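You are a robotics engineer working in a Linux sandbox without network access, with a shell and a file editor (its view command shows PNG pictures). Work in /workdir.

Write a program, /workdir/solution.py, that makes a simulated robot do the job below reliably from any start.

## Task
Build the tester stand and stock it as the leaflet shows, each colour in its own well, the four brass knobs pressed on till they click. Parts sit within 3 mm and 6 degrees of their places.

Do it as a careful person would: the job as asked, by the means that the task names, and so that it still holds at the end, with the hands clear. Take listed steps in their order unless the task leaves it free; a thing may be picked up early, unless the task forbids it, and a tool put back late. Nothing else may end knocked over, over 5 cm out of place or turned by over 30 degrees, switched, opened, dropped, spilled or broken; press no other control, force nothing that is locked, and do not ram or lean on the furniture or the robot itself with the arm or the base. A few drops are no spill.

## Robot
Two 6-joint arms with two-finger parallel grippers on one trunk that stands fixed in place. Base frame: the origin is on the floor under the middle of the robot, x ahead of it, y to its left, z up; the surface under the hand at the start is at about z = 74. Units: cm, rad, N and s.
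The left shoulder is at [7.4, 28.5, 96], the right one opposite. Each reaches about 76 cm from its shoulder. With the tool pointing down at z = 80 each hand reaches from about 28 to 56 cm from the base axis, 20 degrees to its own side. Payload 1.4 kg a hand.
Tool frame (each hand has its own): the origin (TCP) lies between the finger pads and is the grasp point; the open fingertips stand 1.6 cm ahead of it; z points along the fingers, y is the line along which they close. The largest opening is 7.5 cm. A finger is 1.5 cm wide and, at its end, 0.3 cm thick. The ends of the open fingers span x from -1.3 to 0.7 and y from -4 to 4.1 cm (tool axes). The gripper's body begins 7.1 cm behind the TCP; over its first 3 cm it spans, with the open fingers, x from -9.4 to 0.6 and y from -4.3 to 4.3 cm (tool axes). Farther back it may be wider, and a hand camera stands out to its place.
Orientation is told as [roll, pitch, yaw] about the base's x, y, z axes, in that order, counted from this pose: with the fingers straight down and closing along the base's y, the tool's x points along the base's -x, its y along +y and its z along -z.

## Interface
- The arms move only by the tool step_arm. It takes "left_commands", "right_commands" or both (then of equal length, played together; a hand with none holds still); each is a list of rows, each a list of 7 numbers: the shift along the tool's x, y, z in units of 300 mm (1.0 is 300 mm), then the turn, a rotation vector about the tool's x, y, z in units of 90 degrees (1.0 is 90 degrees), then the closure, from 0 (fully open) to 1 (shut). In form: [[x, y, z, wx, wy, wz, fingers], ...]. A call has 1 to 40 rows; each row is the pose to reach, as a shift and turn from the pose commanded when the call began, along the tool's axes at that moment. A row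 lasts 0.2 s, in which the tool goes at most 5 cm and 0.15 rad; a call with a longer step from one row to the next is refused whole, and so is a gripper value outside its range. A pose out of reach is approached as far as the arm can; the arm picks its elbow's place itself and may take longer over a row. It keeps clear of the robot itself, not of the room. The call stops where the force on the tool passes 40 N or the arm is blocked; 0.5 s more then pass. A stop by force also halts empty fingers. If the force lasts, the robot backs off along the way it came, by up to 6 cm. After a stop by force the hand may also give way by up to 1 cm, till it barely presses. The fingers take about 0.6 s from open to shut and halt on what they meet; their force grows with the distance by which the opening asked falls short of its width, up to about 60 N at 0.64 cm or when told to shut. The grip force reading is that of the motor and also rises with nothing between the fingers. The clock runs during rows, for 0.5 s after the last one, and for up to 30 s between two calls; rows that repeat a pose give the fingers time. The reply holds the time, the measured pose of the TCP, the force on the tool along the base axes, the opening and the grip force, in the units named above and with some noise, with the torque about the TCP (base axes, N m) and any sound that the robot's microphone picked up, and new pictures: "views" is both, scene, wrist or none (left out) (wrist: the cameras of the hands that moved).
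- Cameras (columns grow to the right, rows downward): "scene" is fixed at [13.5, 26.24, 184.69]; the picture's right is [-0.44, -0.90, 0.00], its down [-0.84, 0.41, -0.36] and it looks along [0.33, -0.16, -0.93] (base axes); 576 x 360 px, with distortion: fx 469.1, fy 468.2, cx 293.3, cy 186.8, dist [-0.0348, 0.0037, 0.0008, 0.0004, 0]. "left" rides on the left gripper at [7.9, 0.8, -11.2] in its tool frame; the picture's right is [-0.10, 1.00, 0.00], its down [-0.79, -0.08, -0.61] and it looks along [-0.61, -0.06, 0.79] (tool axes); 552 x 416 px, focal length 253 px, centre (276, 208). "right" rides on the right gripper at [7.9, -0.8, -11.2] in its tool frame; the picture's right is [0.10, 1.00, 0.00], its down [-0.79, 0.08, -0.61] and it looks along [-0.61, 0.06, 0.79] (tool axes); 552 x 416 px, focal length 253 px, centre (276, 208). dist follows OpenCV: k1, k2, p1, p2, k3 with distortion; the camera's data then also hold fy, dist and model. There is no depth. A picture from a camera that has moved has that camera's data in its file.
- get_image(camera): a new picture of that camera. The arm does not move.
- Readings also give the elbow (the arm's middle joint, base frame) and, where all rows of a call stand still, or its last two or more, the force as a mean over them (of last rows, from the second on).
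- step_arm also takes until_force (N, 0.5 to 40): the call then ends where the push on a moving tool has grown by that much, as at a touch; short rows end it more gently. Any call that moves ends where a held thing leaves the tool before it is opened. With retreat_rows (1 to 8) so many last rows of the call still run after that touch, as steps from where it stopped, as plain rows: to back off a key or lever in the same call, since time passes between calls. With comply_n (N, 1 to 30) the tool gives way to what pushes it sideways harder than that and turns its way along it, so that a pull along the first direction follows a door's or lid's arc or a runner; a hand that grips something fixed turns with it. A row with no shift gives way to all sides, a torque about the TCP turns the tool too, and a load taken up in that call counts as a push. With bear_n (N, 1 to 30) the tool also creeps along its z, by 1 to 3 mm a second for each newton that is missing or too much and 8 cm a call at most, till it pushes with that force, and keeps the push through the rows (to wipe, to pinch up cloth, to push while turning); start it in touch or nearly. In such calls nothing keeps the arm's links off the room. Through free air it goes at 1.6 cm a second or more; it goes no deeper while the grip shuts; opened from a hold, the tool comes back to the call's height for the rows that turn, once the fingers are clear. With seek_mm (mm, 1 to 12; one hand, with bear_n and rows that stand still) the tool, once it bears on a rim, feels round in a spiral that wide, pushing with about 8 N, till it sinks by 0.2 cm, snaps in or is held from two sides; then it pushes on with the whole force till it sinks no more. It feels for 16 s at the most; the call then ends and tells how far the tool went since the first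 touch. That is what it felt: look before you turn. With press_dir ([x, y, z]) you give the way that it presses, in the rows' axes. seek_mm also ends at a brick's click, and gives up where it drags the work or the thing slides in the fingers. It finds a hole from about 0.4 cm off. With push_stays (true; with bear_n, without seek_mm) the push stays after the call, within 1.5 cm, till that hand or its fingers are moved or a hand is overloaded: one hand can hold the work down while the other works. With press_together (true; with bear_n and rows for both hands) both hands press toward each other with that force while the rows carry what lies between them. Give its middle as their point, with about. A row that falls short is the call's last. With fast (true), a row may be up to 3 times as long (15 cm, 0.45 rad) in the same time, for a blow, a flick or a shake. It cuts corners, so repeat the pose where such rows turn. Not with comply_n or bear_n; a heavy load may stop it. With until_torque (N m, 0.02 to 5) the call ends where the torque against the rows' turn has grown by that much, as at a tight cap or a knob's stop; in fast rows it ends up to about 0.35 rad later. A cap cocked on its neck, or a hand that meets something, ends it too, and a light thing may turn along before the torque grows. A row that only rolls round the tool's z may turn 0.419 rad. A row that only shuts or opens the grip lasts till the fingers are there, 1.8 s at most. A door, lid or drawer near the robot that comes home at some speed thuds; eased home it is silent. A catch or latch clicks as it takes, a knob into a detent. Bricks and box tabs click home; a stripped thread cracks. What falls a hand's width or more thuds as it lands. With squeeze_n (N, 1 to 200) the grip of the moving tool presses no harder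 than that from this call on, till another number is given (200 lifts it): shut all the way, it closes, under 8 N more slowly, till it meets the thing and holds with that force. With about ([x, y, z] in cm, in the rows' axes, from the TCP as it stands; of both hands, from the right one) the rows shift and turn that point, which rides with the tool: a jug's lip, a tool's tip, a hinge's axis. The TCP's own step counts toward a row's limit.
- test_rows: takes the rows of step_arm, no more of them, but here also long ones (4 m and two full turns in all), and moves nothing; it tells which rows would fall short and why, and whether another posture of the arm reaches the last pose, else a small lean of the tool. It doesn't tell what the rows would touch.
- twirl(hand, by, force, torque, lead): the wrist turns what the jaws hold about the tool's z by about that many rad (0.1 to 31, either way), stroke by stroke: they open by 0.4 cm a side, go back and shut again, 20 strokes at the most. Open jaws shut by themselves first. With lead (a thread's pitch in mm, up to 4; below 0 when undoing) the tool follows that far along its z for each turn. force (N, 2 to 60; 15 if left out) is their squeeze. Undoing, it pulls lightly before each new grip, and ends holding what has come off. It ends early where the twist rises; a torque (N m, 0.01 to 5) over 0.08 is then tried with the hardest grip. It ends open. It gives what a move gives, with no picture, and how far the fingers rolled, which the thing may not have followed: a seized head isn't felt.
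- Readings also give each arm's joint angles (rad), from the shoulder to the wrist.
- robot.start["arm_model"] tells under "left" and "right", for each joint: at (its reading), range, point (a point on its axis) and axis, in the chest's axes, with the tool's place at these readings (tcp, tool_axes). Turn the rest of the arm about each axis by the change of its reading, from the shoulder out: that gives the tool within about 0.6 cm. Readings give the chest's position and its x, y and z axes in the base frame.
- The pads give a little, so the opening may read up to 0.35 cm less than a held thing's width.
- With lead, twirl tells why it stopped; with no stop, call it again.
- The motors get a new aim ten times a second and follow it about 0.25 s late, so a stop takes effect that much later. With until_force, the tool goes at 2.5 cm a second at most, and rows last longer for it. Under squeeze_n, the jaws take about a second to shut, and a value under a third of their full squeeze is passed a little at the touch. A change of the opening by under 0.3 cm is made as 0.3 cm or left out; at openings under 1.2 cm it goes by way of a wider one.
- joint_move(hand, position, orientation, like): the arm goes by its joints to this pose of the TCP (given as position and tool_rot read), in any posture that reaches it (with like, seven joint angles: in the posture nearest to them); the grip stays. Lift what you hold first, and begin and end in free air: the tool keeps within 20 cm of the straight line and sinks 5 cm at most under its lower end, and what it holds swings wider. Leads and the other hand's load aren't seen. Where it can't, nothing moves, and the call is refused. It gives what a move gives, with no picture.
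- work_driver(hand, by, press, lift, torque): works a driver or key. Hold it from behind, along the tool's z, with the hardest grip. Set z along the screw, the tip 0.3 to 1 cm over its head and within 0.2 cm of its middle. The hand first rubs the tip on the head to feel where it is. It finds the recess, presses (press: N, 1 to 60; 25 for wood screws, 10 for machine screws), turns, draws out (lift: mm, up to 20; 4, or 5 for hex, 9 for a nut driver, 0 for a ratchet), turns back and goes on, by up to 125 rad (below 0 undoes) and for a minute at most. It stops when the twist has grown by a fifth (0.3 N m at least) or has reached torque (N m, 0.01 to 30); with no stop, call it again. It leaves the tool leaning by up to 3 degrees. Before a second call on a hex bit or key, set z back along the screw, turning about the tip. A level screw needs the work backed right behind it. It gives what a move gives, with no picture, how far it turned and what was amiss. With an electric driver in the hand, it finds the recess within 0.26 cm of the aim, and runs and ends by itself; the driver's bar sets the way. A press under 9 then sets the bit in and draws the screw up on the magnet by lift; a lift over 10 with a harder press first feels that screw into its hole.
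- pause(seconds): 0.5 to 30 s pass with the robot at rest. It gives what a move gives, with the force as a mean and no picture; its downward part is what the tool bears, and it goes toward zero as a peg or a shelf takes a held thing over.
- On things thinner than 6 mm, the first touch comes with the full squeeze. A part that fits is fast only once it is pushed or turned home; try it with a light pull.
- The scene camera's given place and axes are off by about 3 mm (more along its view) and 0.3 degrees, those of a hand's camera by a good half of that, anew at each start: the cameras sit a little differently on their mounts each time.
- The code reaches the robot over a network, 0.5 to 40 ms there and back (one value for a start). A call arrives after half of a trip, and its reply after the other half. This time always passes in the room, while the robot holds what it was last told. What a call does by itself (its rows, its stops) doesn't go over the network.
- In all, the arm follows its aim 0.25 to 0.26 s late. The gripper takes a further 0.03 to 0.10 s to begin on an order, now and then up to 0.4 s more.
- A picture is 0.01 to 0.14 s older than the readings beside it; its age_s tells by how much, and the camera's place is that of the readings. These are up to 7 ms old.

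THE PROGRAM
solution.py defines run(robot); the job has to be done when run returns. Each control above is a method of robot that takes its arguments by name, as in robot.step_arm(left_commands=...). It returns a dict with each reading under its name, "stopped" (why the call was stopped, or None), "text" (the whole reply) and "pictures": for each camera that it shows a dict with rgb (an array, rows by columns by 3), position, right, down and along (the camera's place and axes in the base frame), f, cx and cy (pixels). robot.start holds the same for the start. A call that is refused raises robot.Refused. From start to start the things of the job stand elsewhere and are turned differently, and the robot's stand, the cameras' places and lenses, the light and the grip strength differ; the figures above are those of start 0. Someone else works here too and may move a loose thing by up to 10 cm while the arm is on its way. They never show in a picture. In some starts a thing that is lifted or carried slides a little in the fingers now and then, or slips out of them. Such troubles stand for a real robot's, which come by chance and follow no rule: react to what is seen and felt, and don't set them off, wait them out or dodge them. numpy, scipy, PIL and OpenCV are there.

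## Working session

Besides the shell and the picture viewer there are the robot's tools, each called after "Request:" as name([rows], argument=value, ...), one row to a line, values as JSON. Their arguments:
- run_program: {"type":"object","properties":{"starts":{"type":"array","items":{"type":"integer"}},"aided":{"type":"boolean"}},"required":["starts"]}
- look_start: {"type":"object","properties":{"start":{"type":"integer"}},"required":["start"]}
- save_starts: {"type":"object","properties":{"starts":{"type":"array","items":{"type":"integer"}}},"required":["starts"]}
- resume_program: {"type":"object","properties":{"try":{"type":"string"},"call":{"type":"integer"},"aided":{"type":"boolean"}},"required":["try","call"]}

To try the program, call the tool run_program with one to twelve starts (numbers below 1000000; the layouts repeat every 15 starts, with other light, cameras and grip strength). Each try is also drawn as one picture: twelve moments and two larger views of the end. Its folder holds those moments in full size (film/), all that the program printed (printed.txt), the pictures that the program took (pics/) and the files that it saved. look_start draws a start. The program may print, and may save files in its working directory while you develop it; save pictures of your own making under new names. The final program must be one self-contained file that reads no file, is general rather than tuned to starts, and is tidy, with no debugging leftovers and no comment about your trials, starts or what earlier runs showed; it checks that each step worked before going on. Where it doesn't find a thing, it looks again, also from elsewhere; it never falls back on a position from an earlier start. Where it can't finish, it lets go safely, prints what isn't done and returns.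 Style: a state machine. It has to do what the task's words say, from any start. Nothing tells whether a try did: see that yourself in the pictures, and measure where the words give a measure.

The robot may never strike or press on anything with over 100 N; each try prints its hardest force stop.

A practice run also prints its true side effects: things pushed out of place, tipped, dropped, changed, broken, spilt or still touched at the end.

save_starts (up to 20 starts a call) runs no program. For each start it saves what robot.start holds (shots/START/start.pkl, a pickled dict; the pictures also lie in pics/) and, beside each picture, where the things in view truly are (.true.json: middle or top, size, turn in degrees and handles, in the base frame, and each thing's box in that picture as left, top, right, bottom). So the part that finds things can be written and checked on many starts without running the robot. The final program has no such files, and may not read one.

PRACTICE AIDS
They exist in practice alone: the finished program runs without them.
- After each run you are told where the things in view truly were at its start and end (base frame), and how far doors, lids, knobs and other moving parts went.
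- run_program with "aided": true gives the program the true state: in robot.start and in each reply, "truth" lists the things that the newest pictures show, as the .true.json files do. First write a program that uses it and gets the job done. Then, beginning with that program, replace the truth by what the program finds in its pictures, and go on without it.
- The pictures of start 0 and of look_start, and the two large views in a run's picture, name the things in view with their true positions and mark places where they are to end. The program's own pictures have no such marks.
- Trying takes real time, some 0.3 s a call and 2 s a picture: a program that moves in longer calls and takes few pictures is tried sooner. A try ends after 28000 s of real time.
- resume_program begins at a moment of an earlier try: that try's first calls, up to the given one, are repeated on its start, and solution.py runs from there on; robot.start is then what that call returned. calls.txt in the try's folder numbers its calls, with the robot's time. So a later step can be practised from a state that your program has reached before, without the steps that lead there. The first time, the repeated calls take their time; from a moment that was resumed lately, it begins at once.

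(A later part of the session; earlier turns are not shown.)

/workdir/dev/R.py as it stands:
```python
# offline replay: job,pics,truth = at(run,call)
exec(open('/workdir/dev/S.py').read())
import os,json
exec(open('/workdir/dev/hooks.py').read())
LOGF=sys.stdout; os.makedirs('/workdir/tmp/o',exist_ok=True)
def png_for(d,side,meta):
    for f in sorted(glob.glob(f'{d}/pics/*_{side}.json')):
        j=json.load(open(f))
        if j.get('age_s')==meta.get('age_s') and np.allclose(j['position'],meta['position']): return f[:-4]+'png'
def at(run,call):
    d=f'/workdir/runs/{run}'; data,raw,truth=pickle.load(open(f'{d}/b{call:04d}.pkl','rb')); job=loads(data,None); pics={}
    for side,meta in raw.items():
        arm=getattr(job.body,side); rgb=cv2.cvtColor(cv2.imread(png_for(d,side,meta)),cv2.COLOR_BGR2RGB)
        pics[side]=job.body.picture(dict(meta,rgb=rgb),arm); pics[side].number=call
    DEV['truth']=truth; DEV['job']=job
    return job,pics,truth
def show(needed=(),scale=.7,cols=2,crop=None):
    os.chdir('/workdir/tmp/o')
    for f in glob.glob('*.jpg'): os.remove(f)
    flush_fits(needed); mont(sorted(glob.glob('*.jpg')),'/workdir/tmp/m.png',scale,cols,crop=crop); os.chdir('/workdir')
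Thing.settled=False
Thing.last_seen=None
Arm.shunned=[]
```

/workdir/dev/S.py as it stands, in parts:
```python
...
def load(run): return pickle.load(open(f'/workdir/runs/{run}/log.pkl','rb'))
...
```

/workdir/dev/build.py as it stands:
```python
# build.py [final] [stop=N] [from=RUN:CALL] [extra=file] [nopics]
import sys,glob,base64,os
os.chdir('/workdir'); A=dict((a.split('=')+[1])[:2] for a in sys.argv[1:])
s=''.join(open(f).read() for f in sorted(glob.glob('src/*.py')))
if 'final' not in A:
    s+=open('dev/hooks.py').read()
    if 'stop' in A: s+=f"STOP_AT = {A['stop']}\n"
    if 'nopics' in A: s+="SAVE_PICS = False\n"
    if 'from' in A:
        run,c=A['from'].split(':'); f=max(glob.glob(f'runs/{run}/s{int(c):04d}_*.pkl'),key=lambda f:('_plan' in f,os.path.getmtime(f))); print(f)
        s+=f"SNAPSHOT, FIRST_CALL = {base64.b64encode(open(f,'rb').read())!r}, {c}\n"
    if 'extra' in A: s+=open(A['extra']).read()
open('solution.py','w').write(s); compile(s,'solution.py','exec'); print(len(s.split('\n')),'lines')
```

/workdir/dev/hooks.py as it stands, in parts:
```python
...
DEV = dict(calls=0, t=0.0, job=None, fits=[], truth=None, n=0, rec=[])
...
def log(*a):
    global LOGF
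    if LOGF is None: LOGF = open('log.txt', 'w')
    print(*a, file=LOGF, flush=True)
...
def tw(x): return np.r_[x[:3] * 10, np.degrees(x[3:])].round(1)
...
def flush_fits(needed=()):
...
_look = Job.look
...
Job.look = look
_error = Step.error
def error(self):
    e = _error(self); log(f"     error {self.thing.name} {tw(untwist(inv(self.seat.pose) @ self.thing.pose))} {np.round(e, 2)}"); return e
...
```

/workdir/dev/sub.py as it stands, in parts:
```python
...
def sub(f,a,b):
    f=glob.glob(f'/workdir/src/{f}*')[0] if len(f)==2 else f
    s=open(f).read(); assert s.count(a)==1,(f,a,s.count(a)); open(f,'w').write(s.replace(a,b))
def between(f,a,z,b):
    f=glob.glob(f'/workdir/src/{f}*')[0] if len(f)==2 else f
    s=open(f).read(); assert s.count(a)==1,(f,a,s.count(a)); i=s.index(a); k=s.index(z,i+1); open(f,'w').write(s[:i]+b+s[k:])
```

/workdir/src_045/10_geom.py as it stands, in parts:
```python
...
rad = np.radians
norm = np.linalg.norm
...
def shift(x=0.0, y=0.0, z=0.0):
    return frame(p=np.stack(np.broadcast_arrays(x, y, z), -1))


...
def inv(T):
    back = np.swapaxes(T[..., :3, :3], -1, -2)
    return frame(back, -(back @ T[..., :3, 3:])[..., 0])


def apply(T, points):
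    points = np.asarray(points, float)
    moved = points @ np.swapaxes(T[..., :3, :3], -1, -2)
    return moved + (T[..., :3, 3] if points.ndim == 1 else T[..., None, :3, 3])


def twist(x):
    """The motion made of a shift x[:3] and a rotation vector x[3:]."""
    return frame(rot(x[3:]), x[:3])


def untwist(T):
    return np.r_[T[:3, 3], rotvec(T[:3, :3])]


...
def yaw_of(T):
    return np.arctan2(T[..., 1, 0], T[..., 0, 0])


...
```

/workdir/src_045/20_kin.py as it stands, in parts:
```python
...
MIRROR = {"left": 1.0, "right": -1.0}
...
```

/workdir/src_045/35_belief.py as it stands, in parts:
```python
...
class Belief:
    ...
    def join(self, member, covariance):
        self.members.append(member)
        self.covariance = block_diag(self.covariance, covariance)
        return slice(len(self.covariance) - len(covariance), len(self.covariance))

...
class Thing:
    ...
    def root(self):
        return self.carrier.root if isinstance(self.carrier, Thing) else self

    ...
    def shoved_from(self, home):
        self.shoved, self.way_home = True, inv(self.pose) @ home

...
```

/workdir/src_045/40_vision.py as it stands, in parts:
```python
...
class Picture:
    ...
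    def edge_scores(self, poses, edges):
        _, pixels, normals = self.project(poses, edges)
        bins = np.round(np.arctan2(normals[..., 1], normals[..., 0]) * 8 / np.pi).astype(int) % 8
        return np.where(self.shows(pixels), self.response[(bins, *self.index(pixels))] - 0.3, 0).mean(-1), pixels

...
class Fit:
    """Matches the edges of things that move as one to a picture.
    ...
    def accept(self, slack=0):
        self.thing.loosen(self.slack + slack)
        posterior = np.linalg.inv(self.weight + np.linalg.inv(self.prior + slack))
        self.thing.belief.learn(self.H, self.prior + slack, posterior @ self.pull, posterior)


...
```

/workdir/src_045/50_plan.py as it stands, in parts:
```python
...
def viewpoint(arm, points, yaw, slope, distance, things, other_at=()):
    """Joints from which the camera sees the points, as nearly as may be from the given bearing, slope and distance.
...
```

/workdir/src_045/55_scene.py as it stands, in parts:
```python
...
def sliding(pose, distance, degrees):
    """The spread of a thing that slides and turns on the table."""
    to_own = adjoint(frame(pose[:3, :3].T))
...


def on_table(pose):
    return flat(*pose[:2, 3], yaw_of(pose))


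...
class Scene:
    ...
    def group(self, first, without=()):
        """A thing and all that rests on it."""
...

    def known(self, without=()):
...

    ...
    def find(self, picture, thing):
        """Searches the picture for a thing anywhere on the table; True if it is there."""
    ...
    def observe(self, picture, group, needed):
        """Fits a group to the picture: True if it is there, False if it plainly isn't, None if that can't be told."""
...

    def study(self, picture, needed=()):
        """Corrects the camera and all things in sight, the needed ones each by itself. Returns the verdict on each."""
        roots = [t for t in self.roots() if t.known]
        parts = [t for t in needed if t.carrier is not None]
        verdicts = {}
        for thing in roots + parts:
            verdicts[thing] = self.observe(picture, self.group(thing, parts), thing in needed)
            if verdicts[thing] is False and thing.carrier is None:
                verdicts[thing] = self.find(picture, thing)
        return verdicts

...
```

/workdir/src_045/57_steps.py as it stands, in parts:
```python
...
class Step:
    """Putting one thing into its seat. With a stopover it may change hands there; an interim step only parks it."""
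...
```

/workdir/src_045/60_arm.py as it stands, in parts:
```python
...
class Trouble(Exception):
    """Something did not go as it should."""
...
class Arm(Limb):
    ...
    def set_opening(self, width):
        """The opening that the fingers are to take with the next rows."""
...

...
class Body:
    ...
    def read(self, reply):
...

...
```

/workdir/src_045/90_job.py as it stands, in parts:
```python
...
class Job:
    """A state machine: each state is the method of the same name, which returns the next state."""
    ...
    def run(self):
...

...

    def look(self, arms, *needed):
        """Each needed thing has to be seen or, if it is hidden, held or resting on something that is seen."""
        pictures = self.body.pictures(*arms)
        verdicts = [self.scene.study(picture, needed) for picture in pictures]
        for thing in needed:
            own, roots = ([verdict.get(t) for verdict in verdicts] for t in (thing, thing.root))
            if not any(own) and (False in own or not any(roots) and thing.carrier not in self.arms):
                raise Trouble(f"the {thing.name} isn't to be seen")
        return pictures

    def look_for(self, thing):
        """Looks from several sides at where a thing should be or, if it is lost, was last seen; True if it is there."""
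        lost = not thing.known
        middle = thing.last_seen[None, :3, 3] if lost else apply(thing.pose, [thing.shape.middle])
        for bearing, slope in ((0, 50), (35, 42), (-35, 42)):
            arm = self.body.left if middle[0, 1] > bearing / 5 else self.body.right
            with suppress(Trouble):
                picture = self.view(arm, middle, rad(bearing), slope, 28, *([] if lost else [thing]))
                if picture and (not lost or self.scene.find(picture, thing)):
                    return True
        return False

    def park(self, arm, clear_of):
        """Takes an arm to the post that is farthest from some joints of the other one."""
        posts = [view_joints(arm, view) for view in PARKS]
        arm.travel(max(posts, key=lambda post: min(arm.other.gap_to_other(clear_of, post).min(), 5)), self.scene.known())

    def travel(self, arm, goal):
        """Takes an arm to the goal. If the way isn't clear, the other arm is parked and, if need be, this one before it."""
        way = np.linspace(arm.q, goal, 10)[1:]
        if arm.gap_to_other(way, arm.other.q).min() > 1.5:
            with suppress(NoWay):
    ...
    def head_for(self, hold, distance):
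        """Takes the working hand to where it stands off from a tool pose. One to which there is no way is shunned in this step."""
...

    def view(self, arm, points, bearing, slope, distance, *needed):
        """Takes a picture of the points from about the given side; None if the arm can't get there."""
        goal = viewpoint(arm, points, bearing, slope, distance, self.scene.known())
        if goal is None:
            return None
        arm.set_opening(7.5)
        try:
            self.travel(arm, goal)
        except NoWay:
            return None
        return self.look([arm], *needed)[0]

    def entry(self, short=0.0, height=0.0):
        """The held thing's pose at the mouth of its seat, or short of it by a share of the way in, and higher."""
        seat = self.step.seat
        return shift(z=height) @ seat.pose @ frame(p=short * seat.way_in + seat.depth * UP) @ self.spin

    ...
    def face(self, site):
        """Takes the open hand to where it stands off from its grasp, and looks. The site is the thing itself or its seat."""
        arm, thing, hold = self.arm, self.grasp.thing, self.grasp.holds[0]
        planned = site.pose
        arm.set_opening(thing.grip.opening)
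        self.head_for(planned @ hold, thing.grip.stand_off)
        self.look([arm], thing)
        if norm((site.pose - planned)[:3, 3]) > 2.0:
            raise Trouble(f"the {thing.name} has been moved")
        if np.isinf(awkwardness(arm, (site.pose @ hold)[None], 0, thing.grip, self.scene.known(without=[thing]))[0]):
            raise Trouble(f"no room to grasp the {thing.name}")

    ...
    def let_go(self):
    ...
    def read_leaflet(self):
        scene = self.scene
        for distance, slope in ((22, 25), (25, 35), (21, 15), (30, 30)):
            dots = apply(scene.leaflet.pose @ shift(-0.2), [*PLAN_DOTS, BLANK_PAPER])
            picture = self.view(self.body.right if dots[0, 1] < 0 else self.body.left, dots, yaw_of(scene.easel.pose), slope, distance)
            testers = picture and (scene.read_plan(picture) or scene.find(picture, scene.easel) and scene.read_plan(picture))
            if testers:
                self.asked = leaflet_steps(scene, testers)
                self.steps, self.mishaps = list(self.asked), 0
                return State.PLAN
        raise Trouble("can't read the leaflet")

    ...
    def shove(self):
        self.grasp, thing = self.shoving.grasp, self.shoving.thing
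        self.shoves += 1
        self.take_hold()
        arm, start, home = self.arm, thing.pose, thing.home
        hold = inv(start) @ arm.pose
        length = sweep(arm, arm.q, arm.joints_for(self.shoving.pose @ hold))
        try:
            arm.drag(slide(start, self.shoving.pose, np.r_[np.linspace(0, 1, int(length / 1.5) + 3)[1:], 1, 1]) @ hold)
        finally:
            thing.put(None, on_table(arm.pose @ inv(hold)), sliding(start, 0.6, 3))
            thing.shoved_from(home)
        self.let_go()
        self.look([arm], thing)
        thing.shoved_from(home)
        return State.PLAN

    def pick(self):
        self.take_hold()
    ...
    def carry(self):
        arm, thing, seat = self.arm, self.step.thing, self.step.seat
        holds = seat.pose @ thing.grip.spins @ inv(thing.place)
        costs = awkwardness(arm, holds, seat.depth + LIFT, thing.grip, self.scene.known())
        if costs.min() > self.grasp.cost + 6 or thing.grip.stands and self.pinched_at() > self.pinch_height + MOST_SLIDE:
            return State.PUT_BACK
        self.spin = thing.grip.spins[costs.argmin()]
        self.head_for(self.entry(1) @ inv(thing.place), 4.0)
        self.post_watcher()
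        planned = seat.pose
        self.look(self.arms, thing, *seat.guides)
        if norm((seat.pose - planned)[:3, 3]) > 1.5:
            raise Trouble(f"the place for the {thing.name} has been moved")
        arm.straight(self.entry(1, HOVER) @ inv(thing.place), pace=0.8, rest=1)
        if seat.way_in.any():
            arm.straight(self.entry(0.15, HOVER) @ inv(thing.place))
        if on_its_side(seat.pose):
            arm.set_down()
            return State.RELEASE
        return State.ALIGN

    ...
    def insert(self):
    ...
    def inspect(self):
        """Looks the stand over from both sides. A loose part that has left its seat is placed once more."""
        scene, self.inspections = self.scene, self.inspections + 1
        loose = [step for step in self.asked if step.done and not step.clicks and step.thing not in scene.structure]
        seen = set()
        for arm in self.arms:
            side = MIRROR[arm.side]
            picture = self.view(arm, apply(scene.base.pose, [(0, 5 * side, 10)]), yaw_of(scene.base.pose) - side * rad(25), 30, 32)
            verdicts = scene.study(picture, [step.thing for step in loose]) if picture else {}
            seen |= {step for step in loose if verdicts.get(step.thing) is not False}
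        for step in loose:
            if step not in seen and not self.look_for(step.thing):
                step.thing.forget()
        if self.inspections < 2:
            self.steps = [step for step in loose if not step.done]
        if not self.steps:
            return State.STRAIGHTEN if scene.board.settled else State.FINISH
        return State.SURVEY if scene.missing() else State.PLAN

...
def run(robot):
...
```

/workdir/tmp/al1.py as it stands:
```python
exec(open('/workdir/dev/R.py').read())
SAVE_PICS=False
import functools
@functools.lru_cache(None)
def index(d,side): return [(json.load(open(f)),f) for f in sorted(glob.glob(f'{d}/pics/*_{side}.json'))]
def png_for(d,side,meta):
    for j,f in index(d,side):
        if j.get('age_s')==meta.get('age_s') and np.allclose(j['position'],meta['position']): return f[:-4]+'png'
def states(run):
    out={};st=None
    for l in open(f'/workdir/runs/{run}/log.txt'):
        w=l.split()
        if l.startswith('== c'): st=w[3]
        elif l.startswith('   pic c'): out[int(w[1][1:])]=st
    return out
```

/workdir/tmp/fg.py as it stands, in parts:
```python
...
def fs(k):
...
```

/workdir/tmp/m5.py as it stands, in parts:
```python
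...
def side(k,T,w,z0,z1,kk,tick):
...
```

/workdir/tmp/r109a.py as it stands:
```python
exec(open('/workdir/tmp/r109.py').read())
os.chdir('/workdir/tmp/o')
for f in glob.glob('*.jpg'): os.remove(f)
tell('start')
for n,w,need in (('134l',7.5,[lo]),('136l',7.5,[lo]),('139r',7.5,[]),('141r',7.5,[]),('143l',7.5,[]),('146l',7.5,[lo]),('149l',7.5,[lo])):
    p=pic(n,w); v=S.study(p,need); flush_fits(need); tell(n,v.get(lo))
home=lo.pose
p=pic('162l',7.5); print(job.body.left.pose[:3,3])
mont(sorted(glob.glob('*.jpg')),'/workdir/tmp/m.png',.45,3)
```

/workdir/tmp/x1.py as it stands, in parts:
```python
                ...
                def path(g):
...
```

```bash
cd /workdir; cat > tmp/e46.py <<'EOF'
import sys; sys.path.insert(0,'dev')
from sub import *
sub('55','''    def study(self, picture, needed=()):''','''    def follow_slide(self, picture, thing):
        """Wells and pockets repeat, so a long thing partly matches after a slide along its length. True if it is found to have slid."""
        def fit_at(place):
            thing.place = place
            return Fit(picture, self.group(thing), self.known(), sliding(place, 0.3, 1)).run()

        before = thing.place
        here = fit_at(before)
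        if here.count < 30:
            return False
        places = on_table(before @ twist(here.x)) @ shift(y=np.r_[-11:-1.9:0.25, 2:11.1:0.25])
        there = fit_at(places[picture.edge_scores(inv(picture.camera.pose) @ places, here.edges)[0].argmax()])
        enough = max(here.share + 0.03 + 2 / here.count, thing.shape.crisp - 0.07)
        if there.share > enough and there.share * there.count > here.share * here.count:
            there.accept(sliding(thing.place, 4, 15))
            return True
        thing.place = before
        return False

    def study(self, picture, needed=()):''')
sub('55','''        verdicts = {}
        for thing in roots + parts:
            verdicts[thing] = self.observe(picture, self.group(thing, parts), thing in needed)
            if verdicts[thing] is False and thing.carrier is None:
                verdicts[thing] = self.find(picture, thing)
''','''        long_roots = [t.root for t in needed if t.root in roots and t.root.shape.high[1] > 5]
        verdicts = {}
        for thing in roots + parts:
            verdicts[thing] = self.observe(picture, self.group(thing, parts), thing in needed)
            if verdicts[thing] is False and thing.carrier is None:
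                verdicts[thing] = self.find(picture, thing)
            if thing in long_roots and self.follow_slide(picture, thing):
                verdicts[thing] = True
''')
between('90','    def look(self, arms, *needed):','    def park(self','''    def look(self, arms, *needed):
        """Each needed thing has to be where it was: seen or, if it is hidden, held or resting on something that is seen."""
        before = [thing.pose for thing in needed]
        pictures = self.body.pictures(*arms)
        verdicts = [self.scene.study(picture, needed) for picture in pictures]
        for thing, pose in zip(needed, before):
            if thing.carrier not in self.arms and norm((thing.pose - pose)[:3, 3]) > 1.8:
                raise Trouble(f"the {thing.name} has been moved")
            own, roots = ([verdict.get(t) for verdict in verdicts] for t in (thing, thing.root))
            if not any(own) and (False in own or not any(roots) and thing.carrier not in self.arms):
                raise Trouble(f"the {thing.name} isn't to be seen")
        return pictures

    def look_for(self, thing):
        """Looks from several sides at where a thing should be or, if it is lost, was last seen.

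        True if it shows, or if it rests on something that shows and most views leave it open.
        """
        lost, hidden, absent = not thing.known, 0, 0
        middle = thing.last_seen[None, :3, 3] if lost else apply(thing.pose, [thing.shape.middle])
        for bearing, slope in ((0, 50), (35, 42), (-35, 42)):
            arm = self.body.left if middle[0, 1] > bearing / 5 else self.body.right
            with suppress(Trouble):
                picture, verdicts = self.view(arm, middle, rad(bearing), slope, 28, *([] if lost else [thing]))
                if picture and (self.scene.find(picture, thing) if lost else verdicts[thing]):
                    return True
                absent += verdicts.get(thing) is False
                hidden += verdicts.get(thing) is None and bool(verdicts.get(thing.root))
        return hidden >= (1 if thing.settled else max(absent, 1))

''')
between('90','    def view(self, arm, points','    def entry(self','''    def view(self, arm, points, bearing, slope, distance, *needed):
        """Takes and studies a picture of the points from about the given side. Returns it (None if out of reach) and the verdicts."""
        goal = viewpoint(arm, points, bearing, slope, distance, self.scene.known())
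        if goal is None:
            return None, {}
        arm.set_opening(7.5)
        try:
            self.travel(arm, goal)
        except NoWay:
            return None, {}
        picture, = self.body.pictures(arm)
        return picture, self.scene.study(picture, needed)

''')
sub('90','''        planned = site.pose
        arm.set_opening(thing.grip.opening)
        self.head_for(planned @ hold, thing.grip.stand_off)
        self.look([arm], thing)
        if norm((site.pose - planned)[:3, 3]) > 2.0:
            raise Trouble(f"the {thing.name} has been moved")
''','''        arm.set_opening(thing.grip.opening)
        self.head_for(site.pose @ hold, thing.grip.stand_off)
        self.look([arm], thing)
''')
sub('90','''        planned = seat.pose
        self.look(self.arms, thing, *seat.guides)
        if norm((seat.pose - planned)[:3, 3]) > 1.5:
            raise Trouble(f"the place for the {thing.name} has been moved")
''','''        self.look(self.arms, thing, *seat.guides)
''')
EOF
grep -n "self.look(" src/90_job.py; grep -n "def on_table" -A2 src/55_scene.py; grep -n "def viewpoint" -A32 src/50_plan.py
```

```text
134:        return self.look([arm], *needed)[0]
165:        self.look([arm], thing)
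177:            self.look([arm], self.grasp.thing)
228:            for picture in self.look(arms):
312:        self.look([arm], thing)
324:        self.look([arm], thing)
337:        self.look(self.arms, thing, *seat.guides)
353:            self.look(self.arms, thing, *self.step.seat.guides)
366:        self.look(self.arms, thing, *step.seat.guides)
392:        self.look(self.arms, thing, *step.seat.guides)
415:                self.look(self.arms, thing)
16:def on_table(pose):
17-    return flat(*pose[:2, 3], yaw_of(pose))
18-
101:def viewpoint(arm, points, yaw, slope, distance, things, other_at=()):
102-    """Joints from which the camera sees the points, as nearly as may be from the given bearing, slope and distance.
103-
104-    They keep clear of the other arm, also at the joints that it is yet to take.
105-    """
106-    middle = points.mean(0)
107-    turn, tilt, scale = grid(np.arange(-60, 61, 12), (-20, -10, 0, 10, 20), (0.85, 1, 1.2, 1.45))
108-    poses = tool_pose(np.zeros(3), yaw + rad(turn), rad(66 - slope - tilt))
109-    in_tool = apply(arm.camera.place, np.outer(scale * distance, (0, -0.24, 0.97)))
110-    poses[:, :3, 3] = middle - (poses[:, :3, :3] @ in_tool[:, :, None])[..., 0]
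111-    q = arm.joints_for(poses)
112-    costs = (turn / 25) ** 2 + (tilt / 15) ** 2 + (np.log(scale) / 0.2) ** 2 + 0.5 * q[:, 4] ** 2
113-    usable = np.flatnonzero(joint_room(q) > 0.1)
114-    others = [arm.other.q, *other_at]
115-    theirs, sizes = arm.other.spheres(others[-1], arm.other.width, False)
116-    best, least = None, np.inf
117-    for i in usable[np.argsort(costs[usable])]:
118-        if costs[i] > least:
119-            break
120-        if min(arm.gap_to_other(q[i:i + 1], joints)[0] for joints in others) < 2.0 or arm.clearance(q[i:i + 1], things, cap=4)[0] < 3.5:
121-            continue
122-        eye = (poses[i] @ arm.camera.place)[:3, 3]
123-        rays = np.linspace(points, eye, 16)[1:]
124-        hidden = (norm(rays[:, :, None] - theirs[sizes > 0.9], axis=-1) < sizes[sizes > 0.9] + 0.5).any((0, 2))
125-        for thing in things:
126-            hidden |= thing.shape.hides(apply(inv(thing.pose), points), apply(inv(thing.pose), eye))
127-        if costs[i] + 8 * hidden.mean() < least:
128-            best, least = q[i], costs[i] + 8 * hidden.mean()
129-    return best
130-
131-
132-def way_out(T):
133-    """The direction in which an open hand leaves a grasp: between straight up and back along the fingers."""
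```

```bash
cd /workdir; cat >> tmp/e46.py <<'EOF'
sub('90','''        True if it shows, or if it rests on something that shows and most views leave it open.
''','''        True if it shows, or if it may be hidden on something that shows; for a part just placed, most views have to leave that open.
''')
sub('90','''        return hidden >= (1 if thing.settled else max(absent, 1))
''','''        just_placed = thing.root is self.scene.base and not thing.settled
        return hidden >= max(absent * just_placed, 1)
''')
sub('90','''        self.let_go()
        self.look([arm], thing)
        thing.shoved_from(home)
''','''        self.let_go()
        try:
            self.look([arm], thing)
        finally:
            thing.shoved_from(home)
''')
sub('90','''            picture = self.view(self.body.right if dots[0, 1] < 0 else self.body.left, dots, yaw_of(scene.easel.pose), slope, distance)
''','''            arm = self.body.right if dots[0, 1] < 0 else self.body.left
            picture, _ = self.view(arm, dots, yaw_of(scene.easel.pose), slope, distance)
''')
sub('90','''            side = MIRROR[arm.side]
            picture = self.view(arm, apply(scene.base.pose, [(0, 5 * side, 10)]), yaw_of(scene.base.pose) - side * rad(25), 30, 32)
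            verdicts = scene.study(picture, [step.thing for step in loose]) if picture else {}
''','''            side = MIRROR[arm.side]
            point, bearing = apply(scene.base.pose, [(0, 5 * side, 10)]), yaw_of(scene.base.pose) - side * rad(25)
            _, verdicts = self.view(arm, point, bearing, 30, 32, *(step.thing for step in loose))
''')
EOF
python3 tmp/e46.py && cat >> dev/hooks.py <<'EOF'
EOF
python3 - <<'EOF'
import sys; sys.path.insert(0,'/workdir/dev')
from sub import *
sub('/workdir/dev/hooks.py','''_error = Step.error
''','''_view = Job.view
def view(self, arm, points, bearing, slope, distance, *needed):
    try: return _view(self, arm, points, bearing, slope, distance, *needed)
    finally: flush_fits(needed)
Job.view = view
_follow_slide = Scene.follow_slide
def follow_slide(self, picture, thing):
    n, before = len(DEV['fits']), thing.place
    r = _follow_slide(self, picture, thing); fs = DEV['fits'][n:]; del DEV['fits'][n:]
    if r or len(fs) > 1 and fs[1].share > fs[0].share + 0.01: log(f"     SLIDE{'D' * r} {thing.name} " + ' '.join(f'{f.share:.2f}/{f.count}' for f in fs), tw(untwist(inv(before) @ thing.place)))
    return r
Scene.follow_slide = follow_slide
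_error = Step.error
''')
EOF
python3 tmp/r109a.py; diff src_045/90_job.py src/90_job.py
```

```text
start None shelf [40.16 32.01 74.  ] -8.9
     SLIDED plain shelf 0.56/150 0.99/102 [ 5.6 88.6 -0.  -0.  -0.   0.3]
   pic c134 l: !plain s 0.13/166/0.8 [-0.5 -0.4  0.7  0.1  0.2  0.1]; !plain s 0.56/150/3.2 [ 5.9 18.7  0.3  0.   0.1  0.4]
134l True shelf [42.09 40.68 74.  ] -8.7
   pic c136 l: plain s 0.99/271/0.6 [ 0.1 -0.3  0.4  0.   0.1  0.1]
136l True shelf [42.11 40.66 74.  ] -8.6
139r None shelf [42.1  40.67 74.  ] -8.6
141r None shelf [42.1  40.66 74.  ] -8.6
143l None shelf [42.1  40.66 74.  ] -8.6
   pic c146 l: plain s 0.96/232/1.9 [-0.8 -0.9  1.5  0.3  0.3  0.1]
146l True shelf [42.09 40.64 74.  ] -8.7
   pic c149 l: plain s 0.94/163/1.0 [-0.4 -0.4  0.6  0.1  0.1 -0. ]
149l True shelf [42.09 40.63 74.  ] -8.7
[40.96 33.03 80.12]
74c74,75
<         """Each needed thing has to be seen or, if it is hidden, held or resting on something that is seen."""
---
>         """Each needed thing has to be where it was: seen or, if it is hidden, held or resting on something that is seen."""
>         before = [thing.pose for thing in needed]
77c78,80
<         for thing in needed:
---
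>         for thing, pose in zip(needed, before):
>             if thing.carrier not in self.arms and norm((thing.pose - pose)[:3, 3]) > 1.8:
>                 raise Trouble(f"the {thing.name} has been moved")
84,85c87,91
<         """Looks from several sides at where a thing should be or, if it is lost, was last seen; True if it is there."""
<         lost = not thing.known
---
>         """Looks from several sides at where a thing should be or, if it is lost, was last seen.
> 
>         True if it shows, or if it may be hidden on something that shows; for a part just placed, most views have to leave that open.
>         """
>         lost, hidden, absent = not thing.known, 0, 0
90,91c96,97
<                 picture = self.view(arm, middle, rad(bearing), slope, 28, *([] if lost else [thing]))
<                 if picture and (not lost or self.scene.find(picture, thing)):
---
>                 picture, verdicts = self.view(arm, middle, rad(bearing), slope, 28, *([] if lost else [thing]))
>                 if picture and (self.scene.find(picture, thing) if lost else verdicts[thing]):
93c99,102
<         return False
---
>                 absent += verdicts.get(thing) is False
>                 hidden += verdicts.get(thing) is None and bool(verdicts.get(thing.root))
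>         just_placed = thing.root is self.scene.base and not thing.settled
>         return hidden >= max(absent * just_placed, 1)
125c134
<         """Takes a picture of the points from about the given side; None if the arm can't get there."""
---
>         """Takes and studies a picture of the points from about the given side. Returns it (None if out of reach) and the verdicts."""
128c137
<             return None
---
>             return None, {}
133,134c142,144
<             return None
<         return self.look([arm], *needed)[0]
---
>             return None, {}
>         picture, = self.body.pictures(arm)
>         return picture, self.scene.study(picture, needed)
162d171
<         planned = site.pose
164c173
<         self.head_for(planned @ hold, thing.grip.stand_off)
---
>         self.head_for(site.pose @ hold, thing.grip.stand_off)
166,167d174
<         if norm((site.pose - planned)[:3, 3]) > 2.0:
<             raise Trouble(f"the {thing.name} has been moved")
248c255,256
<             picture = self.view(self.body.right if dots[0, 1] < 0 else self.body.left, dots, yaw_of(scene.easel.pose), slope, distance)
---
>             arm = self.body.right if dots[0, 1] < 0 else self.body.left
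>             picture, _ = self.view(arm, dots, yaw_of(scene.easel.pose), slope, distance)
312,313c320,323
<         self.look([arm], thing)
<         thing.shoved_from(home)
---
>         try:
>             self.look([arm], thing)
>         finally:
>             thing.shoved_from(home)
336d345
<         planned = seat.pose
338,339d346
<         if norm((seat.pose - planned)[:3, 3]) > 1.5:
<             raise Trouble(f"the place for the {thing.name} has been moved")
462,463c469,470
<             picture = self.view(arm, apply(scene.base.pose, [(0, 5 * side, 10)]), yaw_of(scene.base.pose) - side * rad(25), 30, 32)
<             verdicts = scene.study(picture, [step.thing for step in loose]) if picture else {}
---
>             point, bearing = apply(scene.base.pose, [(0, 5 * side, 10)]), yaw_of(scene.base.pose) - side * rad(25)
>             _, verdicts = self.view(arm, point, bearing, 30, 32, *(step.thing for step in loose))
```

```bash
cd /workdir; cat > tmp/al5.py <<'EOF'
exec(open('/workdir/tmp/al1.py').read())
LOGF=open(os.devnull,'w'); rng=np.random.default_rng(int(sys.argv[2][-2:])); R=[]
real=Scene.follow_slide
for run in sys.argv[2:]:
    st=states(run); last=None
    for c,s in st.items():
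        new=s!=last; last=s
        if not new or s not in('PICK','SHOVE','CARRY') or not os.path.exists(f'/workdir/runs/{run}/b{c:04d}.pkl'): continue
        job,pics,_=at(run,c)
        def need(job): return [job.grasp.thing] if s!='CARRY' else [job.step.thing,*job.step.seat.guides]
        root=need(job)[-1].root
        if root.carrier is not None or root.shape.high[1]<8: continue
        if s=='CARRY' and len(job.scene.group(root))>3: continue
        if root.name=='tray' and rng.random()<.6: continue
        for k in range(4 if 'shelf' in root.name else 2):
            d=np.array([rng.uniform(-1.2,1.2),rng.choice([-1,1])*rng.uniform(2,10)]); res=[]
            for mode in(0,1):
                Scene.follow_slide=real if mode else lambda *a:False
                job,pics,_=at(run,c); N=need(job); root=N[-1].root; true=root.place
                root.place=true@shift(*d); job.body.pictures=lambda *arms:[pics[a.side] for a in arms]
                try: _look(job,[a for a in job.arms if a.side in pics],*N); out='silent'
                except Trouble as e: out='moved' if 'moved' in str(e) else 'unseen'
                err=norm((root.place-true)[:2,3])
                res.append(out+('-right' if err<1 else '-stay' if norm((root.place-true@shift(*d))[:2,3])<.2 else '-wrong')); DEV['fits']=[]
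            R.append((run,c,s,root.name,d.round(1),*res))
pickle.dump(R,open(sys.argv[1],'wb'))
EOF
export OMP_NUM_THREADS=1 OPENBLAS_NUM_THREADS=1; time (timeout 560 python3 tmp/al5.py tmp/al_c.pkl 041_start87 041_start88 041_start89 041_start90 & timeout 560 python3 tmp/al5.py tmp/al_d.pkl 041_start93 041_start94 041_start95 041_start96; wait)
python3 - <<'EOF'
import pickle,collections
R=pickle.load(open('/workdir/tmp/al_c.pkl','rb'))+pickle.load(open('/workdir/tmp/al_d.pkl','rb'))
for n in('plain shelf','slotted shelf','tray','rack','base'):
    for m in(5,6): print(n,'new' if m==6 else 'old',dict(collections.Counter(r[m] for r in R if r[3]==n)))
for r in R:
    if r[6].startswith('silent') or r[6]=='moved-wrong': print(r)
EOF
```

```text
plain shelf old {'moved-right': 12, 'silent-stay': 1, 'moved-wrong': 4, 'unseen-stay': 8, 'silent-wrong': 7}
plain shelf new {'moved-right': 32}
slotted shelf old {'unseen-stay': 8, 'moved-right': 10, 'silent-wrong': 11, 'silent-stay': 2, 'moved-wrong': 5}
slotted shelf new {'moved-right': 34, 'moved-wrong': 1, 'silent-wrong': 1}
tray old {'moved-right': 27, 'unseen-stay': 11, 'silent-stay': 2, 'moved-wrong': 3, 'silent-wrong': 4, 'unseen-wrong': 3}
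tray new {'moved-right': 47, 'silent-wrong': 1, 'unseen-wrong': 1, 'unseen-stay': 1}
rack old {'moved-wrong': 4, 'moved-right': 18, 'unseen-stay': 22, 'silent-stay': 7, 'silent-wrong': 11, 'unseen-wrong': 2}
rack new {'moved-right': 60, 'moved-wrong': 1, 'silent-wrong': 3}
base old {'unseen-stay': 33, 'moved-right': 43, 'unseen-wrong': 2, 'silent-stay': 2, 'moved-wrong': 2}
base new {'moved-right': 82}
('041_start87', 355, 'PICK', 'rack', array([-1. , -3.5]), 'moved-wrong', 'moved-wrong')
('041_start89', 200, 'PICK', 'tray', array([-0. , -3.7]), 'silent-wrong', 'silent-wrong')
('041_start89', 343, 'PICK', 'rack', array([-1.1, -8.2]), 'silent-wrong', 'silent-wrong')
('041_start89', 343, 'PICK', 'rack', array([-0.2,  2.1]), 'silent-wrong', 'silent-wrong')
('041_start90', 157, 'PICK', 'slotted shelf', array([0.8, 3.6]), 'moved-wrong', 'moved-wrong')
('041_start93', 328, 'SHOVE', 'rack', array([-0.5, -2.7]), 'silent-wrong', 'silent-wrong')
('041_start94', 187, 'PICK', 'slotted shelf', array([0.5, 8.7]), 'silent-wrong', 'silent-wrong')
real	5m1.958s
user	9m16.363s
sys	0m7.486s
```

```bash
cd /workdir; cp -r src src_047; python3 dev/build.py
```

```text
2473 lines
```

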